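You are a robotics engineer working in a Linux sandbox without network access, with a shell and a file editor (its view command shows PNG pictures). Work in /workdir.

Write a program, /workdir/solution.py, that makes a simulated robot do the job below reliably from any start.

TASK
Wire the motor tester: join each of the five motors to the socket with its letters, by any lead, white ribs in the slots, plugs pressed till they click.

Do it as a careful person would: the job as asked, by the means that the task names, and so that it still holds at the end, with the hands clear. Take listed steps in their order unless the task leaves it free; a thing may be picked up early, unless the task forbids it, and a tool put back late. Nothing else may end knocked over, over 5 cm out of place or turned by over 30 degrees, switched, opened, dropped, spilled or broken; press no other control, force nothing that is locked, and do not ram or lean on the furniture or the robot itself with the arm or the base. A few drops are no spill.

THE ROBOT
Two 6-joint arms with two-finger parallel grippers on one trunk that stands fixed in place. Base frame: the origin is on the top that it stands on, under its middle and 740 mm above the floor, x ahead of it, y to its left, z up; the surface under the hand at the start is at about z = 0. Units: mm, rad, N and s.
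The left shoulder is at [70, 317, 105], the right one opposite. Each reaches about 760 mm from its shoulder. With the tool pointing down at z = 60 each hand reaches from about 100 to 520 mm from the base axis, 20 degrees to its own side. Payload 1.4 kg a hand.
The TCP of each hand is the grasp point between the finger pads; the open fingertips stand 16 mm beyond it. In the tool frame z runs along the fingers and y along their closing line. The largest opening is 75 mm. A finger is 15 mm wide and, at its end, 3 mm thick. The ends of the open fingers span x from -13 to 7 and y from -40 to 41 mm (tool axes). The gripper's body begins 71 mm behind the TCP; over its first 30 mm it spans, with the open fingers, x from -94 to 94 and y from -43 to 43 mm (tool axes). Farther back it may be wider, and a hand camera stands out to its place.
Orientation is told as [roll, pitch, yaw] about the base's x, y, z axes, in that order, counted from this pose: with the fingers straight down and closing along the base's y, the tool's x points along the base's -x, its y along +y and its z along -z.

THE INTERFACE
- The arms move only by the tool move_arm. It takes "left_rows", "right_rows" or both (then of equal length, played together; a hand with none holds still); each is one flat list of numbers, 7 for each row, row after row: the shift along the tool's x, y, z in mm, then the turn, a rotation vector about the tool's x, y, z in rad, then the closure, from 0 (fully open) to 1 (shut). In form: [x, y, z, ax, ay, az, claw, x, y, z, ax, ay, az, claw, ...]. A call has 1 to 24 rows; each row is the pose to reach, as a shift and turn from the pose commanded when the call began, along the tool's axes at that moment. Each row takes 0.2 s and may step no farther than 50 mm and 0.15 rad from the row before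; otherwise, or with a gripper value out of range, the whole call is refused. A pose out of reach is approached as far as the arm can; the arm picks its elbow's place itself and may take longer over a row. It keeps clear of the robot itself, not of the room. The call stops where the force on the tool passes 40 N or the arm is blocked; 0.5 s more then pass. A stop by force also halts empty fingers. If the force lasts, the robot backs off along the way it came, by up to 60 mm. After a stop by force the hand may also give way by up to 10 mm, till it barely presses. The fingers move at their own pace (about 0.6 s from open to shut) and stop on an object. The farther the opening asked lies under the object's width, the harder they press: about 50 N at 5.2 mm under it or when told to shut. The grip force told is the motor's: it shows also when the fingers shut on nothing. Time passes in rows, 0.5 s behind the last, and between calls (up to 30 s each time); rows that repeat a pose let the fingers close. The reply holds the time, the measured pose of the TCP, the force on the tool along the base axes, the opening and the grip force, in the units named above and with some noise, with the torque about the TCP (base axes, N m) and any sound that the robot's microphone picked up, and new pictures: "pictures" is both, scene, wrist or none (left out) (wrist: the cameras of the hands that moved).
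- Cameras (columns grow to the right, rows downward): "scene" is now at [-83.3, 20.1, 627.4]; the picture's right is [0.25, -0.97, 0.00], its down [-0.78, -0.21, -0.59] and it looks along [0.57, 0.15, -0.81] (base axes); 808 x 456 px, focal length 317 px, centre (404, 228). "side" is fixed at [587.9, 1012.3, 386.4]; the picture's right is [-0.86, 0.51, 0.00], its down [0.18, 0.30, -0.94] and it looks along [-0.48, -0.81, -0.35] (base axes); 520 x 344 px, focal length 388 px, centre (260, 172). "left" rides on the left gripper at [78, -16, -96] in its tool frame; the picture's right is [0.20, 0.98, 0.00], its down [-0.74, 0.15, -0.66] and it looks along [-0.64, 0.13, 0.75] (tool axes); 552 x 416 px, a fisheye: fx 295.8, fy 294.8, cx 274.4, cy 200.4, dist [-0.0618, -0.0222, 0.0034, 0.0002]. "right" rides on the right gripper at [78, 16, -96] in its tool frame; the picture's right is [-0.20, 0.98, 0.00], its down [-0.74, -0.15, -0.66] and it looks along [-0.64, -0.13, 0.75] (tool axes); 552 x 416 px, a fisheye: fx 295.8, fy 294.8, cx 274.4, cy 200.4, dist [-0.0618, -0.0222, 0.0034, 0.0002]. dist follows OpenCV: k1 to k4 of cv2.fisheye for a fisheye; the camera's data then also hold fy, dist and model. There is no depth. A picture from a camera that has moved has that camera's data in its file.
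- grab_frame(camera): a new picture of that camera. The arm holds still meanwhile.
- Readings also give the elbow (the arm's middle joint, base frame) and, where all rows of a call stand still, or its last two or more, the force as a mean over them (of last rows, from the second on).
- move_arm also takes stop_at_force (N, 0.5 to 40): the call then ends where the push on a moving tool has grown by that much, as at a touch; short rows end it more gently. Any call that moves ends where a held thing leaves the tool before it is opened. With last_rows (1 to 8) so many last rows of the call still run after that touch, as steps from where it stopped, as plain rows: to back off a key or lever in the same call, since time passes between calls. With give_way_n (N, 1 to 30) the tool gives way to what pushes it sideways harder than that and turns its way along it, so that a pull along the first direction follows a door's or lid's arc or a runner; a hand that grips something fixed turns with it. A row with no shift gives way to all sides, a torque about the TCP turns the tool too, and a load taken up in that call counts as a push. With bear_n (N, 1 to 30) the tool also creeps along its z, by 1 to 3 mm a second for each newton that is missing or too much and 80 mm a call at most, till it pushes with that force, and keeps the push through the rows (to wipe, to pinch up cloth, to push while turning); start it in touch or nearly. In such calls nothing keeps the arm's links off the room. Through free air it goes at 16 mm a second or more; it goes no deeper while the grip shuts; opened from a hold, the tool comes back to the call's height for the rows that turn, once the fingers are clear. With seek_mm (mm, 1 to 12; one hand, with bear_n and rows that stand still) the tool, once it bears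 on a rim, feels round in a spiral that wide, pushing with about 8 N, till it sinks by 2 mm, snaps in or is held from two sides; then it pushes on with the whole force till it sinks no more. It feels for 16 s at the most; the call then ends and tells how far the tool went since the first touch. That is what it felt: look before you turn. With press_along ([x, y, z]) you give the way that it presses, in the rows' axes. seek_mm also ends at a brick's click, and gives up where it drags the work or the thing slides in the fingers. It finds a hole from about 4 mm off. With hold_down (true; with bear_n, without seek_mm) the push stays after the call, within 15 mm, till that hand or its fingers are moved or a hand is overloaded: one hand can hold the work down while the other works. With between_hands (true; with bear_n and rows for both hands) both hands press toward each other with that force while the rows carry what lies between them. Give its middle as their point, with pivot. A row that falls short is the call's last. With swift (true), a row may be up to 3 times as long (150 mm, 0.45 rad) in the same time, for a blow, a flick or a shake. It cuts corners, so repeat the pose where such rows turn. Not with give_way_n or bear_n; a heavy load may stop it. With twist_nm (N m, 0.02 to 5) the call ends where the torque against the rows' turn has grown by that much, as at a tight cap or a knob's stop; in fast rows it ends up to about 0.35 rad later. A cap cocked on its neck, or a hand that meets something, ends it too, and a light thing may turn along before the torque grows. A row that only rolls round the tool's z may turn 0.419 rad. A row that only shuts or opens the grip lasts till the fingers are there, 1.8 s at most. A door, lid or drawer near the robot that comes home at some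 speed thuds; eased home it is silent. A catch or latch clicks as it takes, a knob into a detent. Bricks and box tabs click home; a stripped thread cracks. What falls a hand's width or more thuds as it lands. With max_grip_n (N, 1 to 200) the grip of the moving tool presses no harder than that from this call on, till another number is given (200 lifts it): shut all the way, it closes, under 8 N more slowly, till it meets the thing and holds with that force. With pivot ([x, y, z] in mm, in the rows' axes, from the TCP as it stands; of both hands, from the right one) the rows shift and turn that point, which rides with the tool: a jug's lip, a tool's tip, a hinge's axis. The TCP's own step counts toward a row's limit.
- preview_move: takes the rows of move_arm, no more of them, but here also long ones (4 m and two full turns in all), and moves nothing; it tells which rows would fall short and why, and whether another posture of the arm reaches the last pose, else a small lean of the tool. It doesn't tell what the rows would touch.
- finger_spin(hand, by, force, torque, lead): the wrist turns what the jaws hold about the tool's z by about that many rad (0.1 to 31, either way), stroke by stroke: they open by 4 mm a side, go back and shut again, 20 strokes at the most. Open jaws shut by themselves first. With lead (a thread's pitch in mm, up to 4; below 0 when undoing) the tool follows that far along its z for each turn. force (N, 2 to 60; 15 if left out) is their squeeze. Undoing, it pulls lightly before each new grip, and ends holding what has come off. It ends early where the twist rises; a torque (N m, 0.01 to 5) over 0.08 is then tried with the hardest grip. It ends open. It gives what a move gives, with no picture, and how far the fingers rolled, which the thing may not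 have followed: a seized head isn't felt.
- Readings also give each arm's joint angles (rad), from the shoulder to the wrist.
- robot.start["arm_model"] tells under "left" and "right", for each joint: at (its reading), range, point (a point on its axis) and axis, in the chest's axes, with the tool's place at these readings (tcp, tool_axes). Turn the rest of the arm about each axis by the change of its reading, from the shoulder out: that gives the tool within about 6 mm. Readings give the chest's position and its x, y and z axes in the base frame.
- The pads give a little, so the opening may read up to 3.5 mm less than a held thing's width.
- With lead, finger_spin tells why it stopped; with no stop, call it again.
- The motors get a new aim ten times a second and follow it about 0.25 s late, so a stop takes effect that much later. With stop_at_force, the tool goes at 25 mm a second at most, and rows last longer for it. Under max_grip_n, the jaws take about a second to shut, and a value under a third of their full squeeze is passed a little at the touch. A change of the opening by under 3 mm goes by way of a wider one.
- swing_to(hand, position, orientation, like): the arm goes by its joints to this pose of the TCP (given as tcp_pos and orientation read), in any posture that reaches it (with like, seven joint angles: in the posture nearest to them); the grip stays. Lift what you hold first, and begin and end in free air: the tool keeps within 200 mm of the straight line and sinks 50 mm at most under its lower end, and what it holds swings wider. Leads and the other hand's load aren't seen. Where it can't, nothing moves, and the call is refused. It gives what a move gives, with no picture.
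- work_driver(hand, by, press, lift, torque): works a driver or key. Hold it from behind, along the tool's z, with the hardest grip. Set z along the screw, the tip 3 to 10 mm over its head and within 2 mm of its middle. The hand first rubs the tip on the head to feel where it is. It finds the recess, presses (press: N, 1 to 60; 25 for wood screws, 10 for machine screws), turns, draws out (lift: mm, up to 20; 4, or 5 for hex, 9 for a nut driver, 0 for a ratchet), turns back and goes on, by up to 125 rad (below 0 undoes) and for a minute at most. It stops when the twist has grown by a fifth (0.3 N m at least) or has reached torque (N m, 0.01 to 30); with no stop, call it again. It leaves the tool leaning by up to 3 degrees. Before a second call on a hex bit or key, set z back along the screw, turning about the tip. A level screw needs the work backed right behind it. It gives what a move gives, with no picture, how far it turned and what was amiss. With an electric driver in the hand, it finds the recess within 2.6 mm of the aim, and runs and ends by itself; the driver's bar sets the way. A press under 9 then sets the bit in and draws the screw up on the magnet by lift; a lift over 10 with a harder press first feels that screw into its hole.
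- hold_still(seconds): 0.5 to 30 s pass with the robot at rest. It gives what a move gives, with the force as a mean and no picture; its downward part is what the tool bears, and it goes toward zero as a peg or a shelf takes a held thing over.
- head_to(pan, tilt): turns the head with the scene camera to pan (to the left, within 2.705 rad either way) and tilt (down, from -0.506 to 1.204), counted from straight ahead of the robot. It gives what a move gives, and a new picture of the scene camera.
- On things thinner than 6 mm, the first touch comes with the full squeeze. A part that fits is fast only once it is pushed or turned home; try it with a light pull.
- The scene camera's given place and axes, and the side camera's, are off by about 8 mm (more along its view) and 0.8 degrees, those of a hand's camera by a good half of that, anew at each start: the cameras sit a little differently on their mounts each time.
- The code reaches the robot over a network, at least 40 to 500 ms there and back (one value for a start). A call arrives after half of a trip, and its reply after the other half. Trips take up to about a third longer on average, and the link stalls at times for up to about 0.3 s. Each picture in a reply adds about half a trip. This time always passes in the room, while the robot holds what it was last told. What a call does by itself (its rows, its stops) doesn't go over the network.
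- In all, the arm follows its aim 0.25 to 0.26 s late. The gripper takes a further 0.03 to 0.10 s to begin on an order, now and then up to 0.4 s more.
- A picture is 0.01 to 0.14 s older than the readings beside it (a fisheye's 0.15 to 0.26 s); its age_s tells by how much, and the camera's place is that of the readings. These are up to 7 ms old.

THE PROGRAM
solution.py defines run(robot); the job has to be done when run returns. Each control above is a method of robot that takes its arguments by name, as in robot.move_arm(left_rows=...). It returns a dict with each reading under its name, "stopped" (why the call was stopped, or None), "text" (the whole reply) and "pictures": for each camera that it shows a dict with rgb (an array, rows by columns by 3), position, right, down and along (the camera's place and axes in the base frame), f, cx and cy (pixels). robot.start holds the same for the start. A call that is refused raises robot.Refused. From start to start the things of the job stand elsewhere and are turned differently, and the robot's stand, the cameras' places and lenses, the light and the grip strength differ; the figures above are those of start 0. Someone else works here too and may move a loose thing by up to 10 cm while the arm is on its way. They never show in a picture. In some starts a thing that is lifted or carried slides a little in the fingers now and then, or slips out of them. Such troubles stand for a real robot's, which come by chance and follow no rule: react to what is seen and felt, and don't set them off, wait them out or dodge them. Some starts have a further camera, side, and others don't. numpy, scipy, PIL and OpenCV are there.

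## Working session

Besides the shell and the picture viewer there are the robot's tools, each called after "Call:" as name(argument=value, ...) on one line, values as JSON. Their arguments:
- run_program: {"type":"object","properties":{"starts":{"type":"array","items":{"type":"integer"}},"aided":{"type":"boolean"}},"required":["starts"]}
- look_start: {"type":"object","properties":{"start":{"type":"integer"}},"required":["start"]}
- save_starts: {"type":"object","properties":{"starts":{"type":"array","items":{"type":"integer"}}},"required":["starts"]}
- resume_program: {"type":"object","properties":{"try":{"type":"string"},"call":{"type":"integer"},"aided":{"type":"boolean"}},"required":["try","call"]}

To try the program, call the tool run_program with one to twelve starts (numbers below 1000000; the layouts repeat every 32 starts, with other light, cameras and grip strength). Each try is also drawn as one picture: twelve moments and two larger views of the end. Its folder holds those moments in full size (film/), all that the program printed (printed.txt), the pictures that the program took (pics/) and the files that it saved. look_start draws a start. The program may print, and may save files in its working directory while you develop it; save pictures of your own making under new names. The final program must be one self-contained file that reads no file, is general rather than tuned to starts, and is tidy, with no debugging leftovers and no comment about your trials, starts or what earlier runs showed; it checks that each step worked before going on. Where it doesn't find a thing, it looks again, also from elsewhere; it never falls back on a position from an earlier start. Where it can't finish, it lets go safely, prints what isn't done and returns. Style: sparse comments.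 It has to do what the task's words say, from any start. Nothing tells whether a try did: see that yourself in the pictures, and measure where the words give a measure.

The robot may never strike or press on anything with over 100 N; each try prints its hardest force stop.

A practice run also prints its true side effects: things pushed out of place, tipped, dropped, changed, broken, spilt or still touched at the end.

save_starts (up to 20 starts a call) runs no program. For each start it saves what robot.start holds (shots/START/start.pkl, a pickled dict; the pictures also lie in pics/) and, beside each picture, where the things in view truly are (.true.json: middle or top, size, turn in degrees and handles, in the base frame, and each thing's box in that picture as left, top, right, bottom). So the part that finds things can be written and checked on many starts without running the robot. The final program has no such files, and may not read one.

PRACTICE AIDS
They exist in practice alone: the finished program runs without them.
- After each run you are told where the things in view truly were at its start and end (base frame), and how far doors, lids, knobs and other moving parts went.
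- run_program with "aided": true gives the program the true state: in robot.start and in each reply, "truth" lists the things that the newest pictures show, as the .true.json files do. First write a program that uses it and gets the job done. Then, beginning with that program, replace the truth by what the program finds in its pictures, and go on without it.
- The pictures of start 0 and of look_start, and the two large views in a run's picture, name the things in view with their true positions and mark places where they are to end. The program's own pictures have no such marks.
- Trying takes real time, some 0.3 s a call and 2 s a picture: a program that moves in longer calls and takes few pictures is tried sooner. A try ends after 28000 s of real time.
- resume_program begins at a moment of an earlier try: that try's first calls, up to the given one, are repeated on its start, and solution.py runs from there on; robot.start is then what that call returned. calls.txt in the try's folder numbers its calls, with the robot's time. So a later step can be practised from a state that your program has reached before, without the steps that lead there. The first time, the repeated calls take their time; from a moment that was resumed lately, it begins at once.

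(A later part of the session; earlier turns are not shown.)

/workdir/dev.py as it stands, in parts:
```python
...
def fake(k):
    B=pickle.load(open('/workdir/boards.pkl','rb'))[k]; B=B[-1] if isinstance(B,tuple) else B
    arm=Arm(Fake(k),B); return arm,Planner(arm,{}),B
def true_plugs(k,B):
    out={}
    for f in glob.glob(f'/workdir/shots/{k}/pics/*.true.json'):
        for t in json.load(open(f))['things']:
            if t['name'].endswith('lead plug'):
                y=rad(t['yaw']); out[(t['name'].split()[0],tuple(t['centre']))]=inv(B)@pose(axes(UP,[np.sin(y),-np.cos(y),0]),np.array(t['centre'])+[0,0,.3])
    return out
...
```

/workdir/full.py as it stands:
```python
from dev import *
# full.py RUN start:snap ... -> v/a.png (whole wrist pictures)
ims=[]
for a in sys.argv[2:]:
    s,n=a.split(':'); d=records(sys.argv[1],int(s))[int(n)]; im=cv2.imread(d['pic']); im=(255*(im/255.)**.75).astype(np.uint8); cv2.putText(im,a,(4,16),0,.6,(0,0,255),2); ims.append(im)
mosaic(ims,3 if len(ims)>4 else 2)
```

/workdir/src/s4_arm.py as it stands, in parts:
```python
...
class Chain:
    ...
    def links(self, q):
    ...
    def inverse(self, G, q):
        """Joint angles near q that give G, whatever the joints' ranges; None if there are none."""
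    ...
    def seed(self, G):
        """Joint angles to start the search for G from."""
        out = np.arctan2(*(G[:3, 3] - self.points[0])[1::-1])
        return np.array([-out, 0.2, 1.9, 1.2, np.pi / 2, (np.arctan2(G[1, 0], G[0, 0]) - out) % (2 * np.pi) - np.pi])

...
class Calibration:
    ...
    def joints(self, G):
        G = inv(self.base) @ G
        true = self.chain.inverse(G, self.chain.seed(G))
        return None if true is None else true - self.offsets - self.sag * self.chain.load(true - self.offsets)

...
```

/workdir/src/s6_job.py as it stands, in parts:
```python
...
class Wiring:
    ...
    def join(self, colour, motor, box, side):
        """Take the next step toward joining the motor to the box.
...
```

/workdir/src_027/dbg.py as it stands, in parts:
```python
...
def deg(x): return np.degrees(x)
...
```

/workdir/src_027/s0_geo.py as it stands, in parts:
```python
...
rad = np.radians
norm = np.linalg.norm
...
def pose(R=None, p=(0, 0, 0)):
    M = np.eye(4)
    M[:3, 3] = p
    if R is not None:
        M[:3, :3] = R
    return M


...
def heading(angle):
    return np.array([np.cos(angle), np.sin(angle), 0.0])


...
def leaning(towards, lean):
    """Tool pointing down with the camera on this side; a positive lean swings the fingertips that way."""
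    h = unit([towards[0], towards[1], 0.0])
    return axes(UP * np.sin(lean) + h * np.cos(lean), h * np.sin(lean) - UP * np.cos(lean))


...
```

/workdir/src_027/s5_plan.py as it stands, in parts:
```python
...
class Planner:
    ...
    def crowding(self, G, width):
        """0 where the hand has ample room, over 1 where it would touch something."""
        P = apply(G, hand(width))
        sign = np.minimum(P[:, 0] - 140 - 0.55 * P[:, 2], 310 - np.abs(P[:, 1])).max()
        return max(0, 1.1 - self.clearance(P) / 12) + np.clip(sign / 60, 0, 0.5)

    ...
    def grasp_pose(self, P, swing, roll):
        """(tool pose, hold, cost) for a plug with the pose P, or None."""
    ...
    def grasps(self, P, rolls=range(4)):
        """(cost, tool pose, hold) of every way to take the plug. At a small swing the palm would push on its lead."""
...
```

```bash
cd /workdir && cat t26.py; grep -h "^  plug" runs/028_start38/log.txt runs/028_start0/log.txt | sed -E 's/ +/ /g; s/<.*//; s/np.float[0-9]+//g' | sed -n '3,5p;8,10p;13,15p' | cut -c1-150;  python3 t26.py 028:38:9 028:38:10 028:38:11 028:0:27 028:0:28 028:0:29 028:42:8 028:42:9 028:42:10
```

```text
from dev import *
ims=[]
for a in sys.argv[1:]:
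    run,s,n=a.split(':'); d=records(run,int(s))[int(n)]; v=rview(d); P=d['P']; m=v.pixels(P[:3,3]).round().astype(int); r=40
    t=draw(v,P,r=r,s=3,text=a+' '+d['text']); raw=cv2.resize(v.cam['rgb'][max(0,m[1]-r):m[1]+r,m[0]-r:m[0]+r,::-1],(240,240),interpolation=cv2.INTER_CUBIC)
    L=cv2.resize(np.uint8(255*v.like(d['colour']))[max(0,m[1]-r):m[1]+r,m[0]-r:m[0]+r],(240,240),interpolation=cv2.INTER_NEAREST)
    ims.append(np.vstack([t,raw,cv2.cvtColor(L,cv2.COLOR_GRAY2BGR)])); print(a,d['bench'])
mosaic(ims,7)
 plug [-24.2 223.2 12.8] nose [-0.9 0.4 0.3] rib [ 0.3 0.9 -0.3] 0.81 [0.0] 
 plug [-22. 222. 8.8] nose [-1. 0.3 0.1] rib [-0.3 -0.8 -0.5] 0.78 [0.0, 0.0] 
 plug [-21.6 220.8 7. ] nose [-0.9 0.4 0. ] rib [ 0.4 0.9 -0. ] 0.78 [0.0, 0.0, (0.18)] 
 plug [ -26.4 -224.3 10.9] nose [-0.9 -0.4 0.1] rib [ 0.4 -0.9 -0.2] 0.81 [0.0] 
 plug [ -24.9 -223.9 8.7] nose [-0.9 -0.3 0.1] rib [ 0.3 -0.9 0. ] 0.85 [0.0, (0.02)] 
 plug [ -24.4 -223.8 8.1] nose [-0.9 -0.3 0. ] rib [ 0.3 -0.9 0. ] 0.87 [(0.5), 0.0, (0.03)] 
 plug [-29.6 222.7 13.1] nose [-0.8 0.5 0.3] rib [-0.5 -0.9 0.2] 0.87 [0.0] 
 plug [-27.3 220.6 8.5] nose [-0.9 0.4 -0. ] rib [ 0.4 0.9 -0.1] 0.82 [0.0, (-0.05)] 
 plug [-27.9 220.4 8.6] nose [-0.9 0.4 -0.1] rib [ 0.4 0.9 -0. ] 0.8 [0.0, 0.0, (0.08)] 
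028:38:9 [159. 130.  85.]
028:38:10 [159. 130.  85.]
028:38:11 [159. 130.  85.]
028:0:27 [195. 160. 109.]
028:0:28 [195. 160. 109.]
028:0:29 [195. 160. 109.]
028:42:8 [170. 138.  95.]
028:42:9 [170. 138.  95.]
028:42:10 [170. 138.  95.]
```

View /workdir/v/a.png

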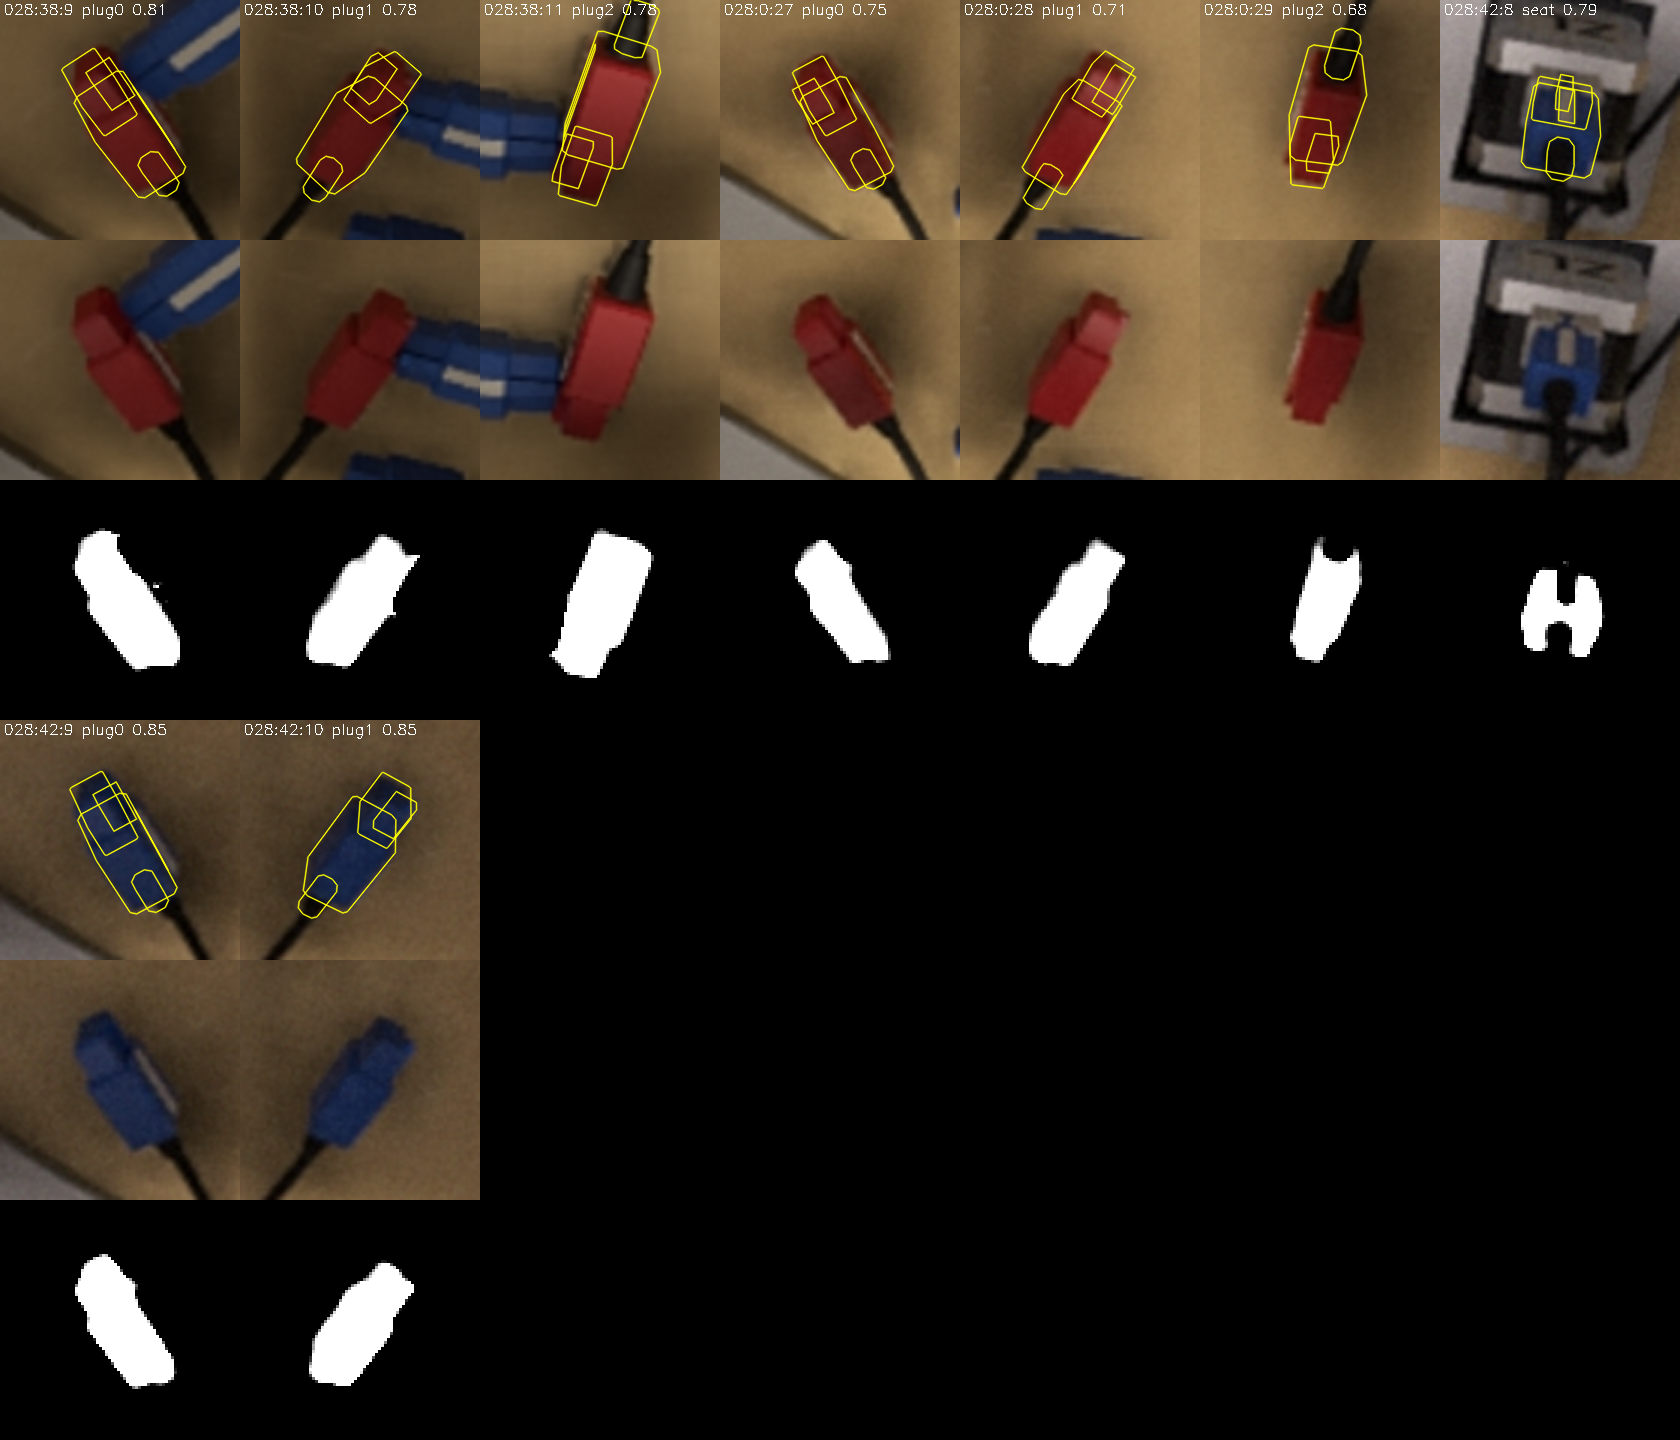

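```bash
cd /workdir && awk '/^== .*green.* t 756/{on=1} on{print; if(++k>16) exit}' runs/028_start38/log.txt | sed -E 's/ +/ /g; s/\[ /[/g; s/\. / /g; s/\.\]/]/g; s/np.float[0-9]+//g' | cut -c1-190; python3 - <<'EOF'
from dev import *
arm,plan,B=fake(6); print(arm.chain.range.T*1000)
T=true_plugs(6,B)
for (c,_),P in T.items():
    if c=='green':
        print(P[:3,3],[(round(g[0],2),round(deg(g[2].swing))) for g in plan.grasps(P,[0])])
        for s in (70,85,100,110):
            G=plan.grasp_pose(P,rad(s),0)[0]; print(s,arm.calibration.joints(G)*1000,plan.crowding(G,26))
EOF
```

```text
== ('green', ('motor', 0), ('box', 2), 1) [] t 756.8 call 278
 go q [-557 817 842 1417 1566 -514] way [-13 376 -160 107 -22 -5] lag [-4.2 12.7 1.8 2.2 -6.4 -6.1] err [0.9 -1.1 4.1] 
 fix None None call 279
 plug [163.9 232.3 6.2] nose [-0.2 -1 -0 ] rib [0 -0 1] 0.92 [(0.5)] <[122 241 6] y-12 t90> <[165 232 6] y-12 t90>
 snap 130
 plug [121 242.3 6.3] nose [-0.1 -1 -0.1] rib [-0 -0.1 1 ] 0.89 [(0.5)] <[122 241 6] y-12 t90> <[165 232 6] y-12 t90>
 snap 131
 grasp 1.23 100 0 True
 go q [-596 1042 528 1474 1708 801] way [-0 187 -210 104 1 0] lag [-3.6 15.5 -10.1 6.3 2.7 -0.2] err [0.1 -0.6 -0.4] 
 fix None None call 280
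 near [164.2 232.8 7.4] [-0.2 -1 0.1] [0 0.1 1 ] 0.91 gap -0.4 <[122 241 6] y-12 t90> <[165 232 6] y-12 t90>
 snap 132
 !! the plug has moved to where it cannot be taken this way
== ('green', ('motor', 0), ('box', 2), 1) [] t 768.5 call 281
 go q [-564 815 872 1387 1566 -523] way [-13 369 -147 95 -22 -5] lag [-4.5 17.5 -20.4 17.2 -5.4 -5.8] err [0.5 -0 -1.8] 
 fix None None call 282
 plug [163.9 233.4 6.5] nose [-0.1 -1 -0.1] rib [0 -0.1 1 ] 0.93 [(0.5)] <[122 241 6] y-12 t90> <[165 232 6] y-12 t90>
[[-2583.1 -1535.9    34.9 -1535.9    34.9 -2059.5]
 [ 3019.4  2059.5  3054.3  1535.9  3106.7  2059.5]]
[124.1 228.9   6.3] [(np.float64(0.42), 90), (np.float64(0.42), 95), (np.float64(0.55), 100)]Traceback (most recent call last):
  File "<stdin>", line 8, in <module>
TypeError: unsupported operand type(s) for *: 'NoneType' and 'int'
```

```bash
cd /workdir && awk '/^== .*orange.* t 825/{on=1} on{print; if(++k>48) exit}' runs/028_start34/log.txt | grep -v -E "snap|fix" | sed -E 's/ +/ /g; s/\[ /[/g; s/\. / /g; s/\.\]/]/g; s/np.float[0-9]+//g; s/ way.*err/ err/' | cut -c1-190; python3 full.py 028 34:144 34:145 34:149 34:150
```

```text
== ('orange', ('motor', 4), ('box', 3), -1) [] t 825.8 call 308
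 go q [1028 619 1165 1208 1580 1264] err [-2.7 0.1 -0.4] 
 plug [19 -234.3 6.6] nose [-0.4 0.9 0 ] rib [0 -0 1] 0.93 [(0.5)] <[-17 -251 6] y-160 t90> <[19 -232 6] y-156 t90>
 plug [-16.8 -252.3 6.3] nose [-0.4 0.9 0 ] rib [0 -0 1] 0.93 [(0.5)] <[-17 -251 6] y-160 t90> <[19 -232 6] y-156 t90>
 grasp 0.35 90 0 True
 go q [1034 1026 567 1286 1555 -119] err [19.2 -29.2 -11 ] 
 near [27.2 -250.1 7.9] [-0.4 0.9 -0.1] [0 0.1 1 ] 0.86 gap 0.7 <[-17 -251 6] y-160 t90> <[19 -232 6] y-156 t90>
 go q [1031 922 803 1171 1519 -156] err [1.9 -2.7 2.7] 
 near [27.2 -250.1 7.9] [-0.4 0.9 -0.1] [0 0.1 1 ] 0.0 gap 0.7 <[-17 -251 6] y-160 t90> <[19 -232 6] y-156 t90>
 !! the plug is not where it was
 go q [1025 788 779 1273 1521 -168] err [-2 3 -0.5] 
== ('orange', ('motor', 4), ('box', 3), -1) [] t 840.3 call 313
 go q [1019 644 1128 1220 1580 1257] err [0.2 0.7 -1.4] 
 plug [18 -234.3 6 ] nose [-0.4 0.9 0 ] rib [0 0 1] 0.92 [(0.5)] <[-17 -251 6] y-160 t90> <[19 -232 6] y-156 t90>
 plug [-17.6 -252.1 5.8] nose [-0.3 0.9 0 ] rib [0 -0 1] 0.94 [(0.5)] <[-17 -251 6] y-160 t90> <[19 -232 6] y-156 t90>
 grasp 0.47 90 0 True
 go q [1035 955 666 1323 1546 -144] err [6.7 -9.1 -0.1] 
 near [21.6 -239.4 6.8] [-0.4 0.9 -0 ] [0 0 1] 0.95 gap 0.0 <[-17 -251 6] y-160 t90> <[19 -232 6] y-156 t90>
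 go q [1038 952 780 1248 1546 -149] err [0.5 0.7 -2 ] 
 near [21.7 -238.1 6.3] [-0.4 0.9 0 ] [0 0 1] 0.97 gap -0.3 <[-17 -251 6] y-160 t90> <[19 -232 6] y-156 t90>
 go q [1043 994 739 1273 1558 -144] err [0.2 -0.4 2.6] 
 go q [1042 973 772 1248 1558 -143] err [0.7 -0.1 3.6] 
 go q [1044 996 734 1274 1556 -143] err [0 -1.2 3 ] 
 down [0 -1.2 2 ] [16.3 -0 10.4] 90 axis [-0 -0 -1] [-1.4, 2.7, 1.2] <[-17 -251 6] y-160 t90> <[19 -232 6] y-156 t90>
 go q [1040 1075 408 1203 1560 -146] err [39.6 -63.1 5.4] 
 held [18.1 0.4 12.9] 90 0 0.97 w 15.6 8.5 <[-16 -251 6] y-161 t90> <[47 -272 7] y-156 t82> T[64 -4 35]
 pivot 0 [63 -188 42.4] [0 1 0] goal 2 [-8 24] expect [-2.3 0.4 29.6] 2
 go q [846 392 1642 571 1273 -687] err [0.6 -2.7 3.1] 
 HEARD pop call 323
 short 55.648991341687335 stopped in row 15 (left hand): the held thing left the tool; the commanded pose is now the measured one [61.2 -164.4 60.4]
 !! stopped in row 15 (left hand): the held thing left the tool; the commanded pose is now the measured one
 go q [773 269 1487 913 1228 -761] err [-4.7 4.8 -4 ] 
```

View /workdir/v/a.png

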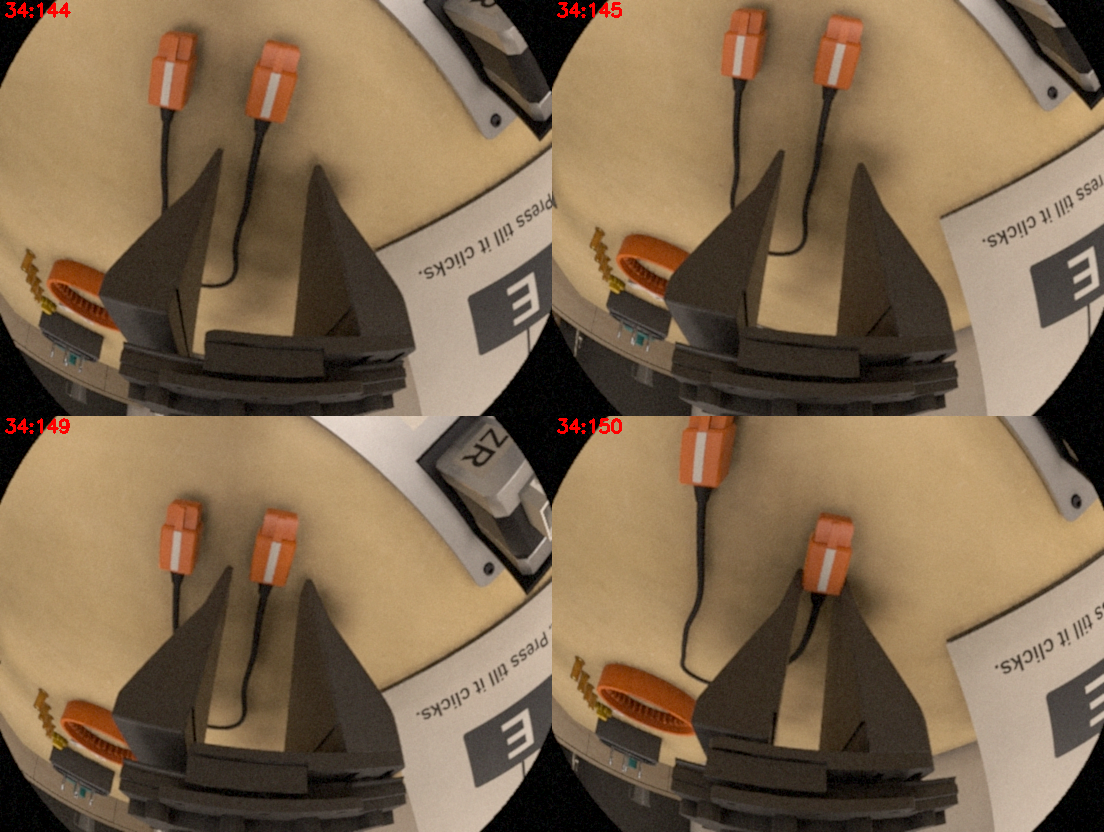

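```bash
cd /workdir && python3 - <<'EOF'
from dev import *
arm,plan,B=fake(2); ch=arm.chain
for q3 in np.arange(-0.2,1.01,0.1):
    M,A,P=ch.links(np.array([0,0.8,q3,1.2,1.57,0])); print(round(q3,1),round(norm(P[3]-P[1]),1),end=' | ')
print()
for z in (12,47,100,200,310):
    out=[]
    for r in range(380,541,15):
        G=pose(leaning(heading(2.0),0),[60+r*np.cos(-1),300+r*np.sin(-1),z]); q=ch.inverse(G,ch.seed(G)); out.append(f'{r}:'+('--' if q is None else f'{q[2]:.2f}/{q[3]:.2f}'))
    print(z,' '.join(out))
EOF
grep -h "^    go" runs/028_start*/log.txt | sed -E 's/.*q \[([^]]*)\].*err \[([^]]*)\](.*)/\1 \2\3/' | awk '$10!="F"{e=sqrt($7*$7+$8*$8+$9*$9); if(e>12) print $1,$2,$3,$4,$5,$6,"err",$7,$8,$9}' | sort -k3 -n | awk '{printf "%s | ", $0} NR%2==0{print ""}' | head -60
```

```text
-0.2 503.9 | -0.1 508.9 | 0.0 512.6 | 0.1 515.0 | 0.2 516.2 | 0.3 516.1 | 0.4 514.6 | 0.5 511.9 | 0.6 508.0 | 0.7 502.7 | 0.8 496.2 | 0.9 488.5 | 1.0 479.5 | 
12 380:1.42/1.08 395:1.31/1.12 410:1.20/1.17 425:1.07/1.22 440:0.92/1.29 455:0.73/1.38 470:0.38/1.55 485:-- 500:-- 515:-- 530:--
47 380:1.32/1.20 395:1.21/1.24 410:1.09/1.29 425:0.95/1.35 440:0.77/1.43 455:0.50/1.56 470:-- 485:-- 500:-- 515:-- 530:--
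100 380:1.12/1.41 395:0.99/1.46 410:0.84/1.52 425:0.63/1.61 440:-- 455:-- 470:-- 485:-- 500:-- 515:-- 530:--
200 380:-- 395:-- 410:-- 425:-- 440:-- 455:-- 470:-- 485:-- 500:-- 515:-- 530:--
310 380:-- 395:-- 410:-- 425:-- 440:-- 455:-- 470:-- 485:-- 500:-- 515:-- 530:--
1040. 1075. 408. 1203. 1560. -146. err 39.6 -63.1 5.4 | -514. 1054. 495. 1430. 1646. 1069. err 18.3 9.2 -1.2 | 
1034. 1026. 567. 1286. 1555. -119. err 19.2 -29.2 -11. | 962. 815. 802. 1369. 1674. -632. err 14.3 -17.1 -4.2 | 
737. 587. 930. 1378. 1576. 709. err 18.4 -15.7 -3.8 | 724. 560. 944. 1385. 1569. 696. err 14.1 -10.6 0.8 | 
750. 566. 946. 1387. 1590. 725. err 15.8 -15.5 0.5 | 807. 250. 1297. 1436. 1585. 776. err 6.5 -7.6 -7.4 | 
695. 339. 1705. 662. 1242. -833. err 12.9 -6.3 21. | -677. 350. 1766. 1061. 1635. -1028. err -4.9 3.9 12.8 | 
-657. 254. 1893. 1024. 1657. -790. err -11.6 -1.5 20. | -657. 254. 1893. 1024. 1657. -790. err -11.6 -1.5 20. | 
-659. 251. 1897. 1018. 1655. -793. err -11.5 -1.1 19.7 | 430. 224. 1898. 795. 1155. -1044. err 6.9 4.5 9.9 | 
417. 208. 1900. 762. 1147. -1075. err 16.9 -0.4 9.2 | 11. 156. 1919. 929. 901. 372. err -6.6 -3.5 15.6 | 
11. 164. 1921. 925. 896. 367. err -6.4 -3.8 13.5 | 13. 163. 1922. 925. 898. 374. err -6.4 -4.2 13.7 | 
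-644. 31. 2167. 914. 1550. -1029. err 3.5 3.3 16.8 | -643. 30. 2168. 914. 1550. -1031. err 3.4 3.2 16.7 | 
-643. 30. 2168. 914. 1550. -1031. err 3.4 3.2 16.7 | 
```

```bash
cd /workdir && python3 - <<'EOF'
import glob,re,numpy as np
np.set_printoptions(suppress=True,linewidth=200,precision=0)
for d in sorted(glob.glob('runs/028_start*'))+sorted(glob.glob('runs/025_start*')):
    R=[]
    for l in open(d+'/log.txt'):
        if l.startswith('    go') and not l.strip().endswith('F'):
            V=[np.array(v.split(),float) for v in re.findall(r'\[([^\]]*)\]',l)]; R.append(np.r_[V[0],V[2]])
    R=np.array(R); hi=R[R[:,3]+R[:,9]>1440]; print(d[5:],'max q4',R[:,3].max(),'cmd>1440:',len(hi),'lag',np.sort(hi[:,9])[-5:],'| q6',R[:,5].min(),R[:,5].max(),'lag6',R[:,11].min(),R[:,11].max(),'| lag3',R[:,8].min(),R[:,8].max())
EOF
```

```text
028_start0 max q4 1513.0 cmd>1440: 31 lag [ 9.  9. 10. 10. 14.] | q6 -2005.0 2031.0 lag6 -15.9 14.5 | lag3 -23.9 18.1
028_start34 max q4 1507.0 cmd>1440: 15 lag [101. 105. 108. 163. 313.] | q6 -2028.0 2047.0 lag6 -21.7 79.9 | lag3 -53.8 30.4
028_start35 max q4 1516.0 cmd>1440: 27 lag [11. 12. 13. 14. 16.] | q6 -1996.0 1996.0 lag6 -20.0 39.4 | lag3 -24.5 69.1
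028_start37 max q4 1512.0 cmd>1440: 14 lag [ 6.  7.  9. 10. 21.] | q6 -2024.0 2022.0 lag6 -14.3 14.9 | lag3 -39.0 21.3
028_start38 max q4 1497.0 cmd>1440: 23 lag [11. 13. 13. 14. 15.] | q6 -1839.0 2003.0 lag6 -15.8 36.9 | lag3 -24.3 41.7
028_start42 max q4 1513.0 cmd>1440: 23 lag [13. 14. 17. 17. 19.] | q6 -2042.0 2034.0 lag6 -17.7 14.5 | lag3 -31.4 25.5
028_start46 max q4 1518.0 cmd>1440: 16 lag [12. 16. 16. 19. 25.] | q6 -1970.0 2022.0 lag6 -25.3 14.6 | lag3 -24.0 28.0
028_start54 max q4 1491.0 cmd>1440: 13 lag [  9.  10.  18.  70. 102.] | q6 -2005.0 2017.0 lag6 -18.4 16.6 | lag3 -65.9 32.5
025_start0 max q4 1505.0 cmd>1440: 24 lag [ 8.  8.  9. 10. 10.] | q6 -1924.0 1817.0 lag6 -9.8 14.0 | lag3 -26.0 30.9
025_start1 max q4 1506.0 cmd>1440: 15 lag [14. 19. 20. 31. 32.] | q6 -2028.0 1843.0 lag6 -9.3 13.3 | lag3 -23.7 23.9
025_start14 max q4 1504.0 cmd>1440: 14 lag [ 9. 13. 15. 16. 16.] | q6 -1997.0 1356.0 lag6 -12.2 10.1 | lag3 -29.6 20.8
025_start22 max q4 1510.0 cmd>1440: 16 lag [17. 17. 18. 22. 55.] | q6 -1991.0 2025.0 lag6 -13.7 10.2 | lag3 -25.2 26.5
025_start26 max q4 1501.0 cmd>1440: 14 lag [ 8.  9. 13. 14. 15.] | q6 -2040.0 1996.0 lag6 -117.7 10.8 | lag3 -23.2 41.7
025_start3 max q4 1495.0 cmd>1440: 10 lag [ 8.  8.  9. 14. 15.] | q6 -1975.0 1978.0 lag6 -10.6 13.8 | lag3 -25.5 25.3
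025_start5 max q4 1507.0 cmd>1440: 11 lag [ 8.  8. 10. 10. 11.] | q6 -2035.0 1956.0 lag6 -15.1 18.2 | lag3 -21.4 59.3
025_start9 max q4 1499.0 cmd>1440: 13 lag [12. 12. 16. 32. 53.] | q6 -1966.0 2039.0 lag6 -11.9 13.9 | lag3 -24.3 25.6
```

```bash
cd /workdir && python3 - <<'EOF'
import glob,re,numpy as np
np.set_printoptions(suppress=True,linewidth=200,precision=0)
for d in ['runs/028_start34','runs/028_start54','runs/025_start22','runs/025_start9']:
    print(d); prev=''
    for l in open(d+'/log.txt'):
        if l.startswith('    go') and not l.strip().endswith('F'):
            V=[np.array(v.split(),float) for v in re.findall(r'\[([^\]]*)\]',l)]
            if V[0][3]+V[2][3]>1420 and (V[2][3]>30 or d.endswith('34')): print('  ',V[0],V[2],V[3],prev)
        elif not l.startswith('    go'): prev=l.split()[0]
EOF
grep -n "1385\|1378" runs/028_start34/calls.txt | head -3; sed -n '116,118p' runs/028_start34/calls.txt | cut -c1-600
```

```text
runs/028_start34
   [ 216. -145. 1859. 1429. 1562.  218.] [ 0. -2.  3. -3.  8. -2.] [-0. -1.  1.] 
   [ 827.  225. 1470. 1439. 1567.  478.] [ 2. 11. -8.  5.  4.  2.] [-1.  1.  1.] 
   [-117. -585. 1465. 1507. 1877. -231.] [ 8. -3.  3.  5. 17. -2.] [-2. -1. -0.] throw
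   [ 407. -399. 2020. 1431. 1694. 1954.] [ -3.   2. -13.   7.  -3.  -7.] [ 0.  1. -2.] pressed
   [ 590.  384. 1219. 1408. 1574.  567.] [ 0.  8. -9. 14.  2. -3.] [ 2. -1. -1.] pressed
   [ 962.  815.  802. 1369. 1674. -632.] [  3. -15. -12. 105.   3.   6.] [ 14. -17.  -4.] wall
   [ 1283.   736.  1146.  1440.  1793. -1835.] [-1. 14. -9. 66. -4. -3.] [  3. -10.  -2.] grasp
   [ 1245.   682.  1223.  1440.  1738. -1861.] [ -0. -16. -10.  56.   0.   0.] [ 2. -6. -3.] down
   [ 737.  587.  930. 1378. 1576.  709.] [  0.  12.  -9. 108.  -7.   0.] [ 18. -16.  -4.] pressed
   [-155. -574. 1443. 1505. 1850. -254.] [ -8.  -5.  10.  -0.  -4. -14.] [-2. -0.  1.] throw
   [ -22.  169. 1454. 1407. 1590.  -57.] [ -0.  17. -20.  13.  -1.  -4.] [-0.  0. -0.] pressed
   [ 148.   -9. 1622. 1415. 1657. 1699.] [-3. 12. -9.  5. -4. -5.] [ 0. -0.  2.] pressed
   [-171. -584. 1447. 1507. 1821. -270.] [ 4. -9. 14. -2. 11. -4.] [-1. -2.  1.] throw
   [1034. 1026.  567. 1286. 1555. -119.] [  5.  13. -23. 163.   2.  -4.] [ 19. -29. -11.] grasp
   [1035.  955.  666. 1323. 1546. -144.] [  5.  36. -54.  98.   2.  -2.] [ 7. -9. -0.] grasp
   [1040. 1075.  408. 1203. 1560. -146.] [  3.  33.   0. 313.   0.  -1.] [ 40. -63.   5.] down
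   [ 147. -131. 1682. 1459. 1581.  108.] [ -6. -10.  12.  -8.   4.   6.] [-2. -2. -1.] ==
   [ 529.   -5. 1563. 1447. 1585.  502.] [  2. -14.  13.  -7.  -1.   2.] [ 1. -0. -1.] snap
   [ 807.  250. 1297. 1436. 1585.  776.] [ 1. 12. 11. 31.  4.  7.] [ 6. -8. -7.] snap
   [ 750.  566.  946. 1387. 1590.  725.] [  4.  14.  -9. 101.  -2.   6.] [ 16. -16.   0.] pressed
   [ 724.  560.  944. 1385. 1569.  696.] [ -2. -17.  -2.  72.  -8.  -2.] [ 14. -11.   1.] pressed
runs/028_start54
   [-514. 1054.  495. 1430. 1646. 1069.] [  0.  38. -66. 102.   4.   8.] [18.  9. -1.] grasp
   [-493. 1037.  547. 1441. 1696. 1077.] [  3.  24. -39.  70.   0.   6.] [ 8.  5. -6.] down
runs/025_start22
   [ 265.  928.  799. 1477. 1900.  393.] [ -4.  28. -18.  55.  -6.  -1.] [12. -4.  0.] grasp
runs/025_start9
   [-775.  931.  816. 1490. 1407.  754.] [ 8. 13. -9. 32.  8. 11.] [ 3.  5. -1.] grasp
   [ 779.  952.  736. 1475. 1615. -816.] [ -1.  22. -24.  53.  -5.   1.] [ 6. -5. -2.] grasp
116 301.8 s move_arm
117 303.8 s move_arm
118 309.1 s move_arm
```

```bash
cd /workdir; ls; wc -l src/*.py; cat b.sh
```

```text
b.sh
ba.pkl
ba.py
ba2.pkl
ba2.py
boards.pkl
d023.pkl
dev.py
fitfinger.py
fitplug.py
fix023.pkl
full.py
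lg.sh
lg2.py
lg3.py
lgo.sh
lp.sh
mk.sh
mk023.py
obs.pkl
obs023.pkl
pics
recs.pkl
runs
shots
show.py
snaps.py
solution.py
src
src_024
src_025
src_027
start0
t1.py
t10.py
t11.py
t12.py
t13.py
t14.py
t15.py
t16.py
t17.py
t18.py
t19.py
t2.py
t20.py
t21.py
t22.py
t23.py
t24.py
t25.py
t26.py
t27.py
t28.py
t29.py
t3.py
t30.py
t31.py
t32.py
t4.py
t5.py
t6.py
t7.py
t8.py
t9.py
util.py
v
x_land.py
    46 src/arm0.py
    33 src/base0.py
   181 src/board.py
    38 src/dbg.py
    40 src/exp0.py
    52 src/geo.py
     2 src/k0.py
   114 src/s0_geo.py
    85 src/s1_vis.py
   147 src/s2_board.py
   268 src/s3_plug.py
   250 src/s4_arm.py
   190 src/s5_plan.py
   540 src/s6_job.py
   104 src/vis.py
    22 src/x0.py
    53 src/x1.py
    26 src/x2.py
    11 src/x3.py
    41 src/x4.py
  2243 total
#!/bin/bash
# dev build: parts + debug helpers + stdin
cd /workdir; cat src/s[0-9]*.py src/dbg.py - > solution.py
```

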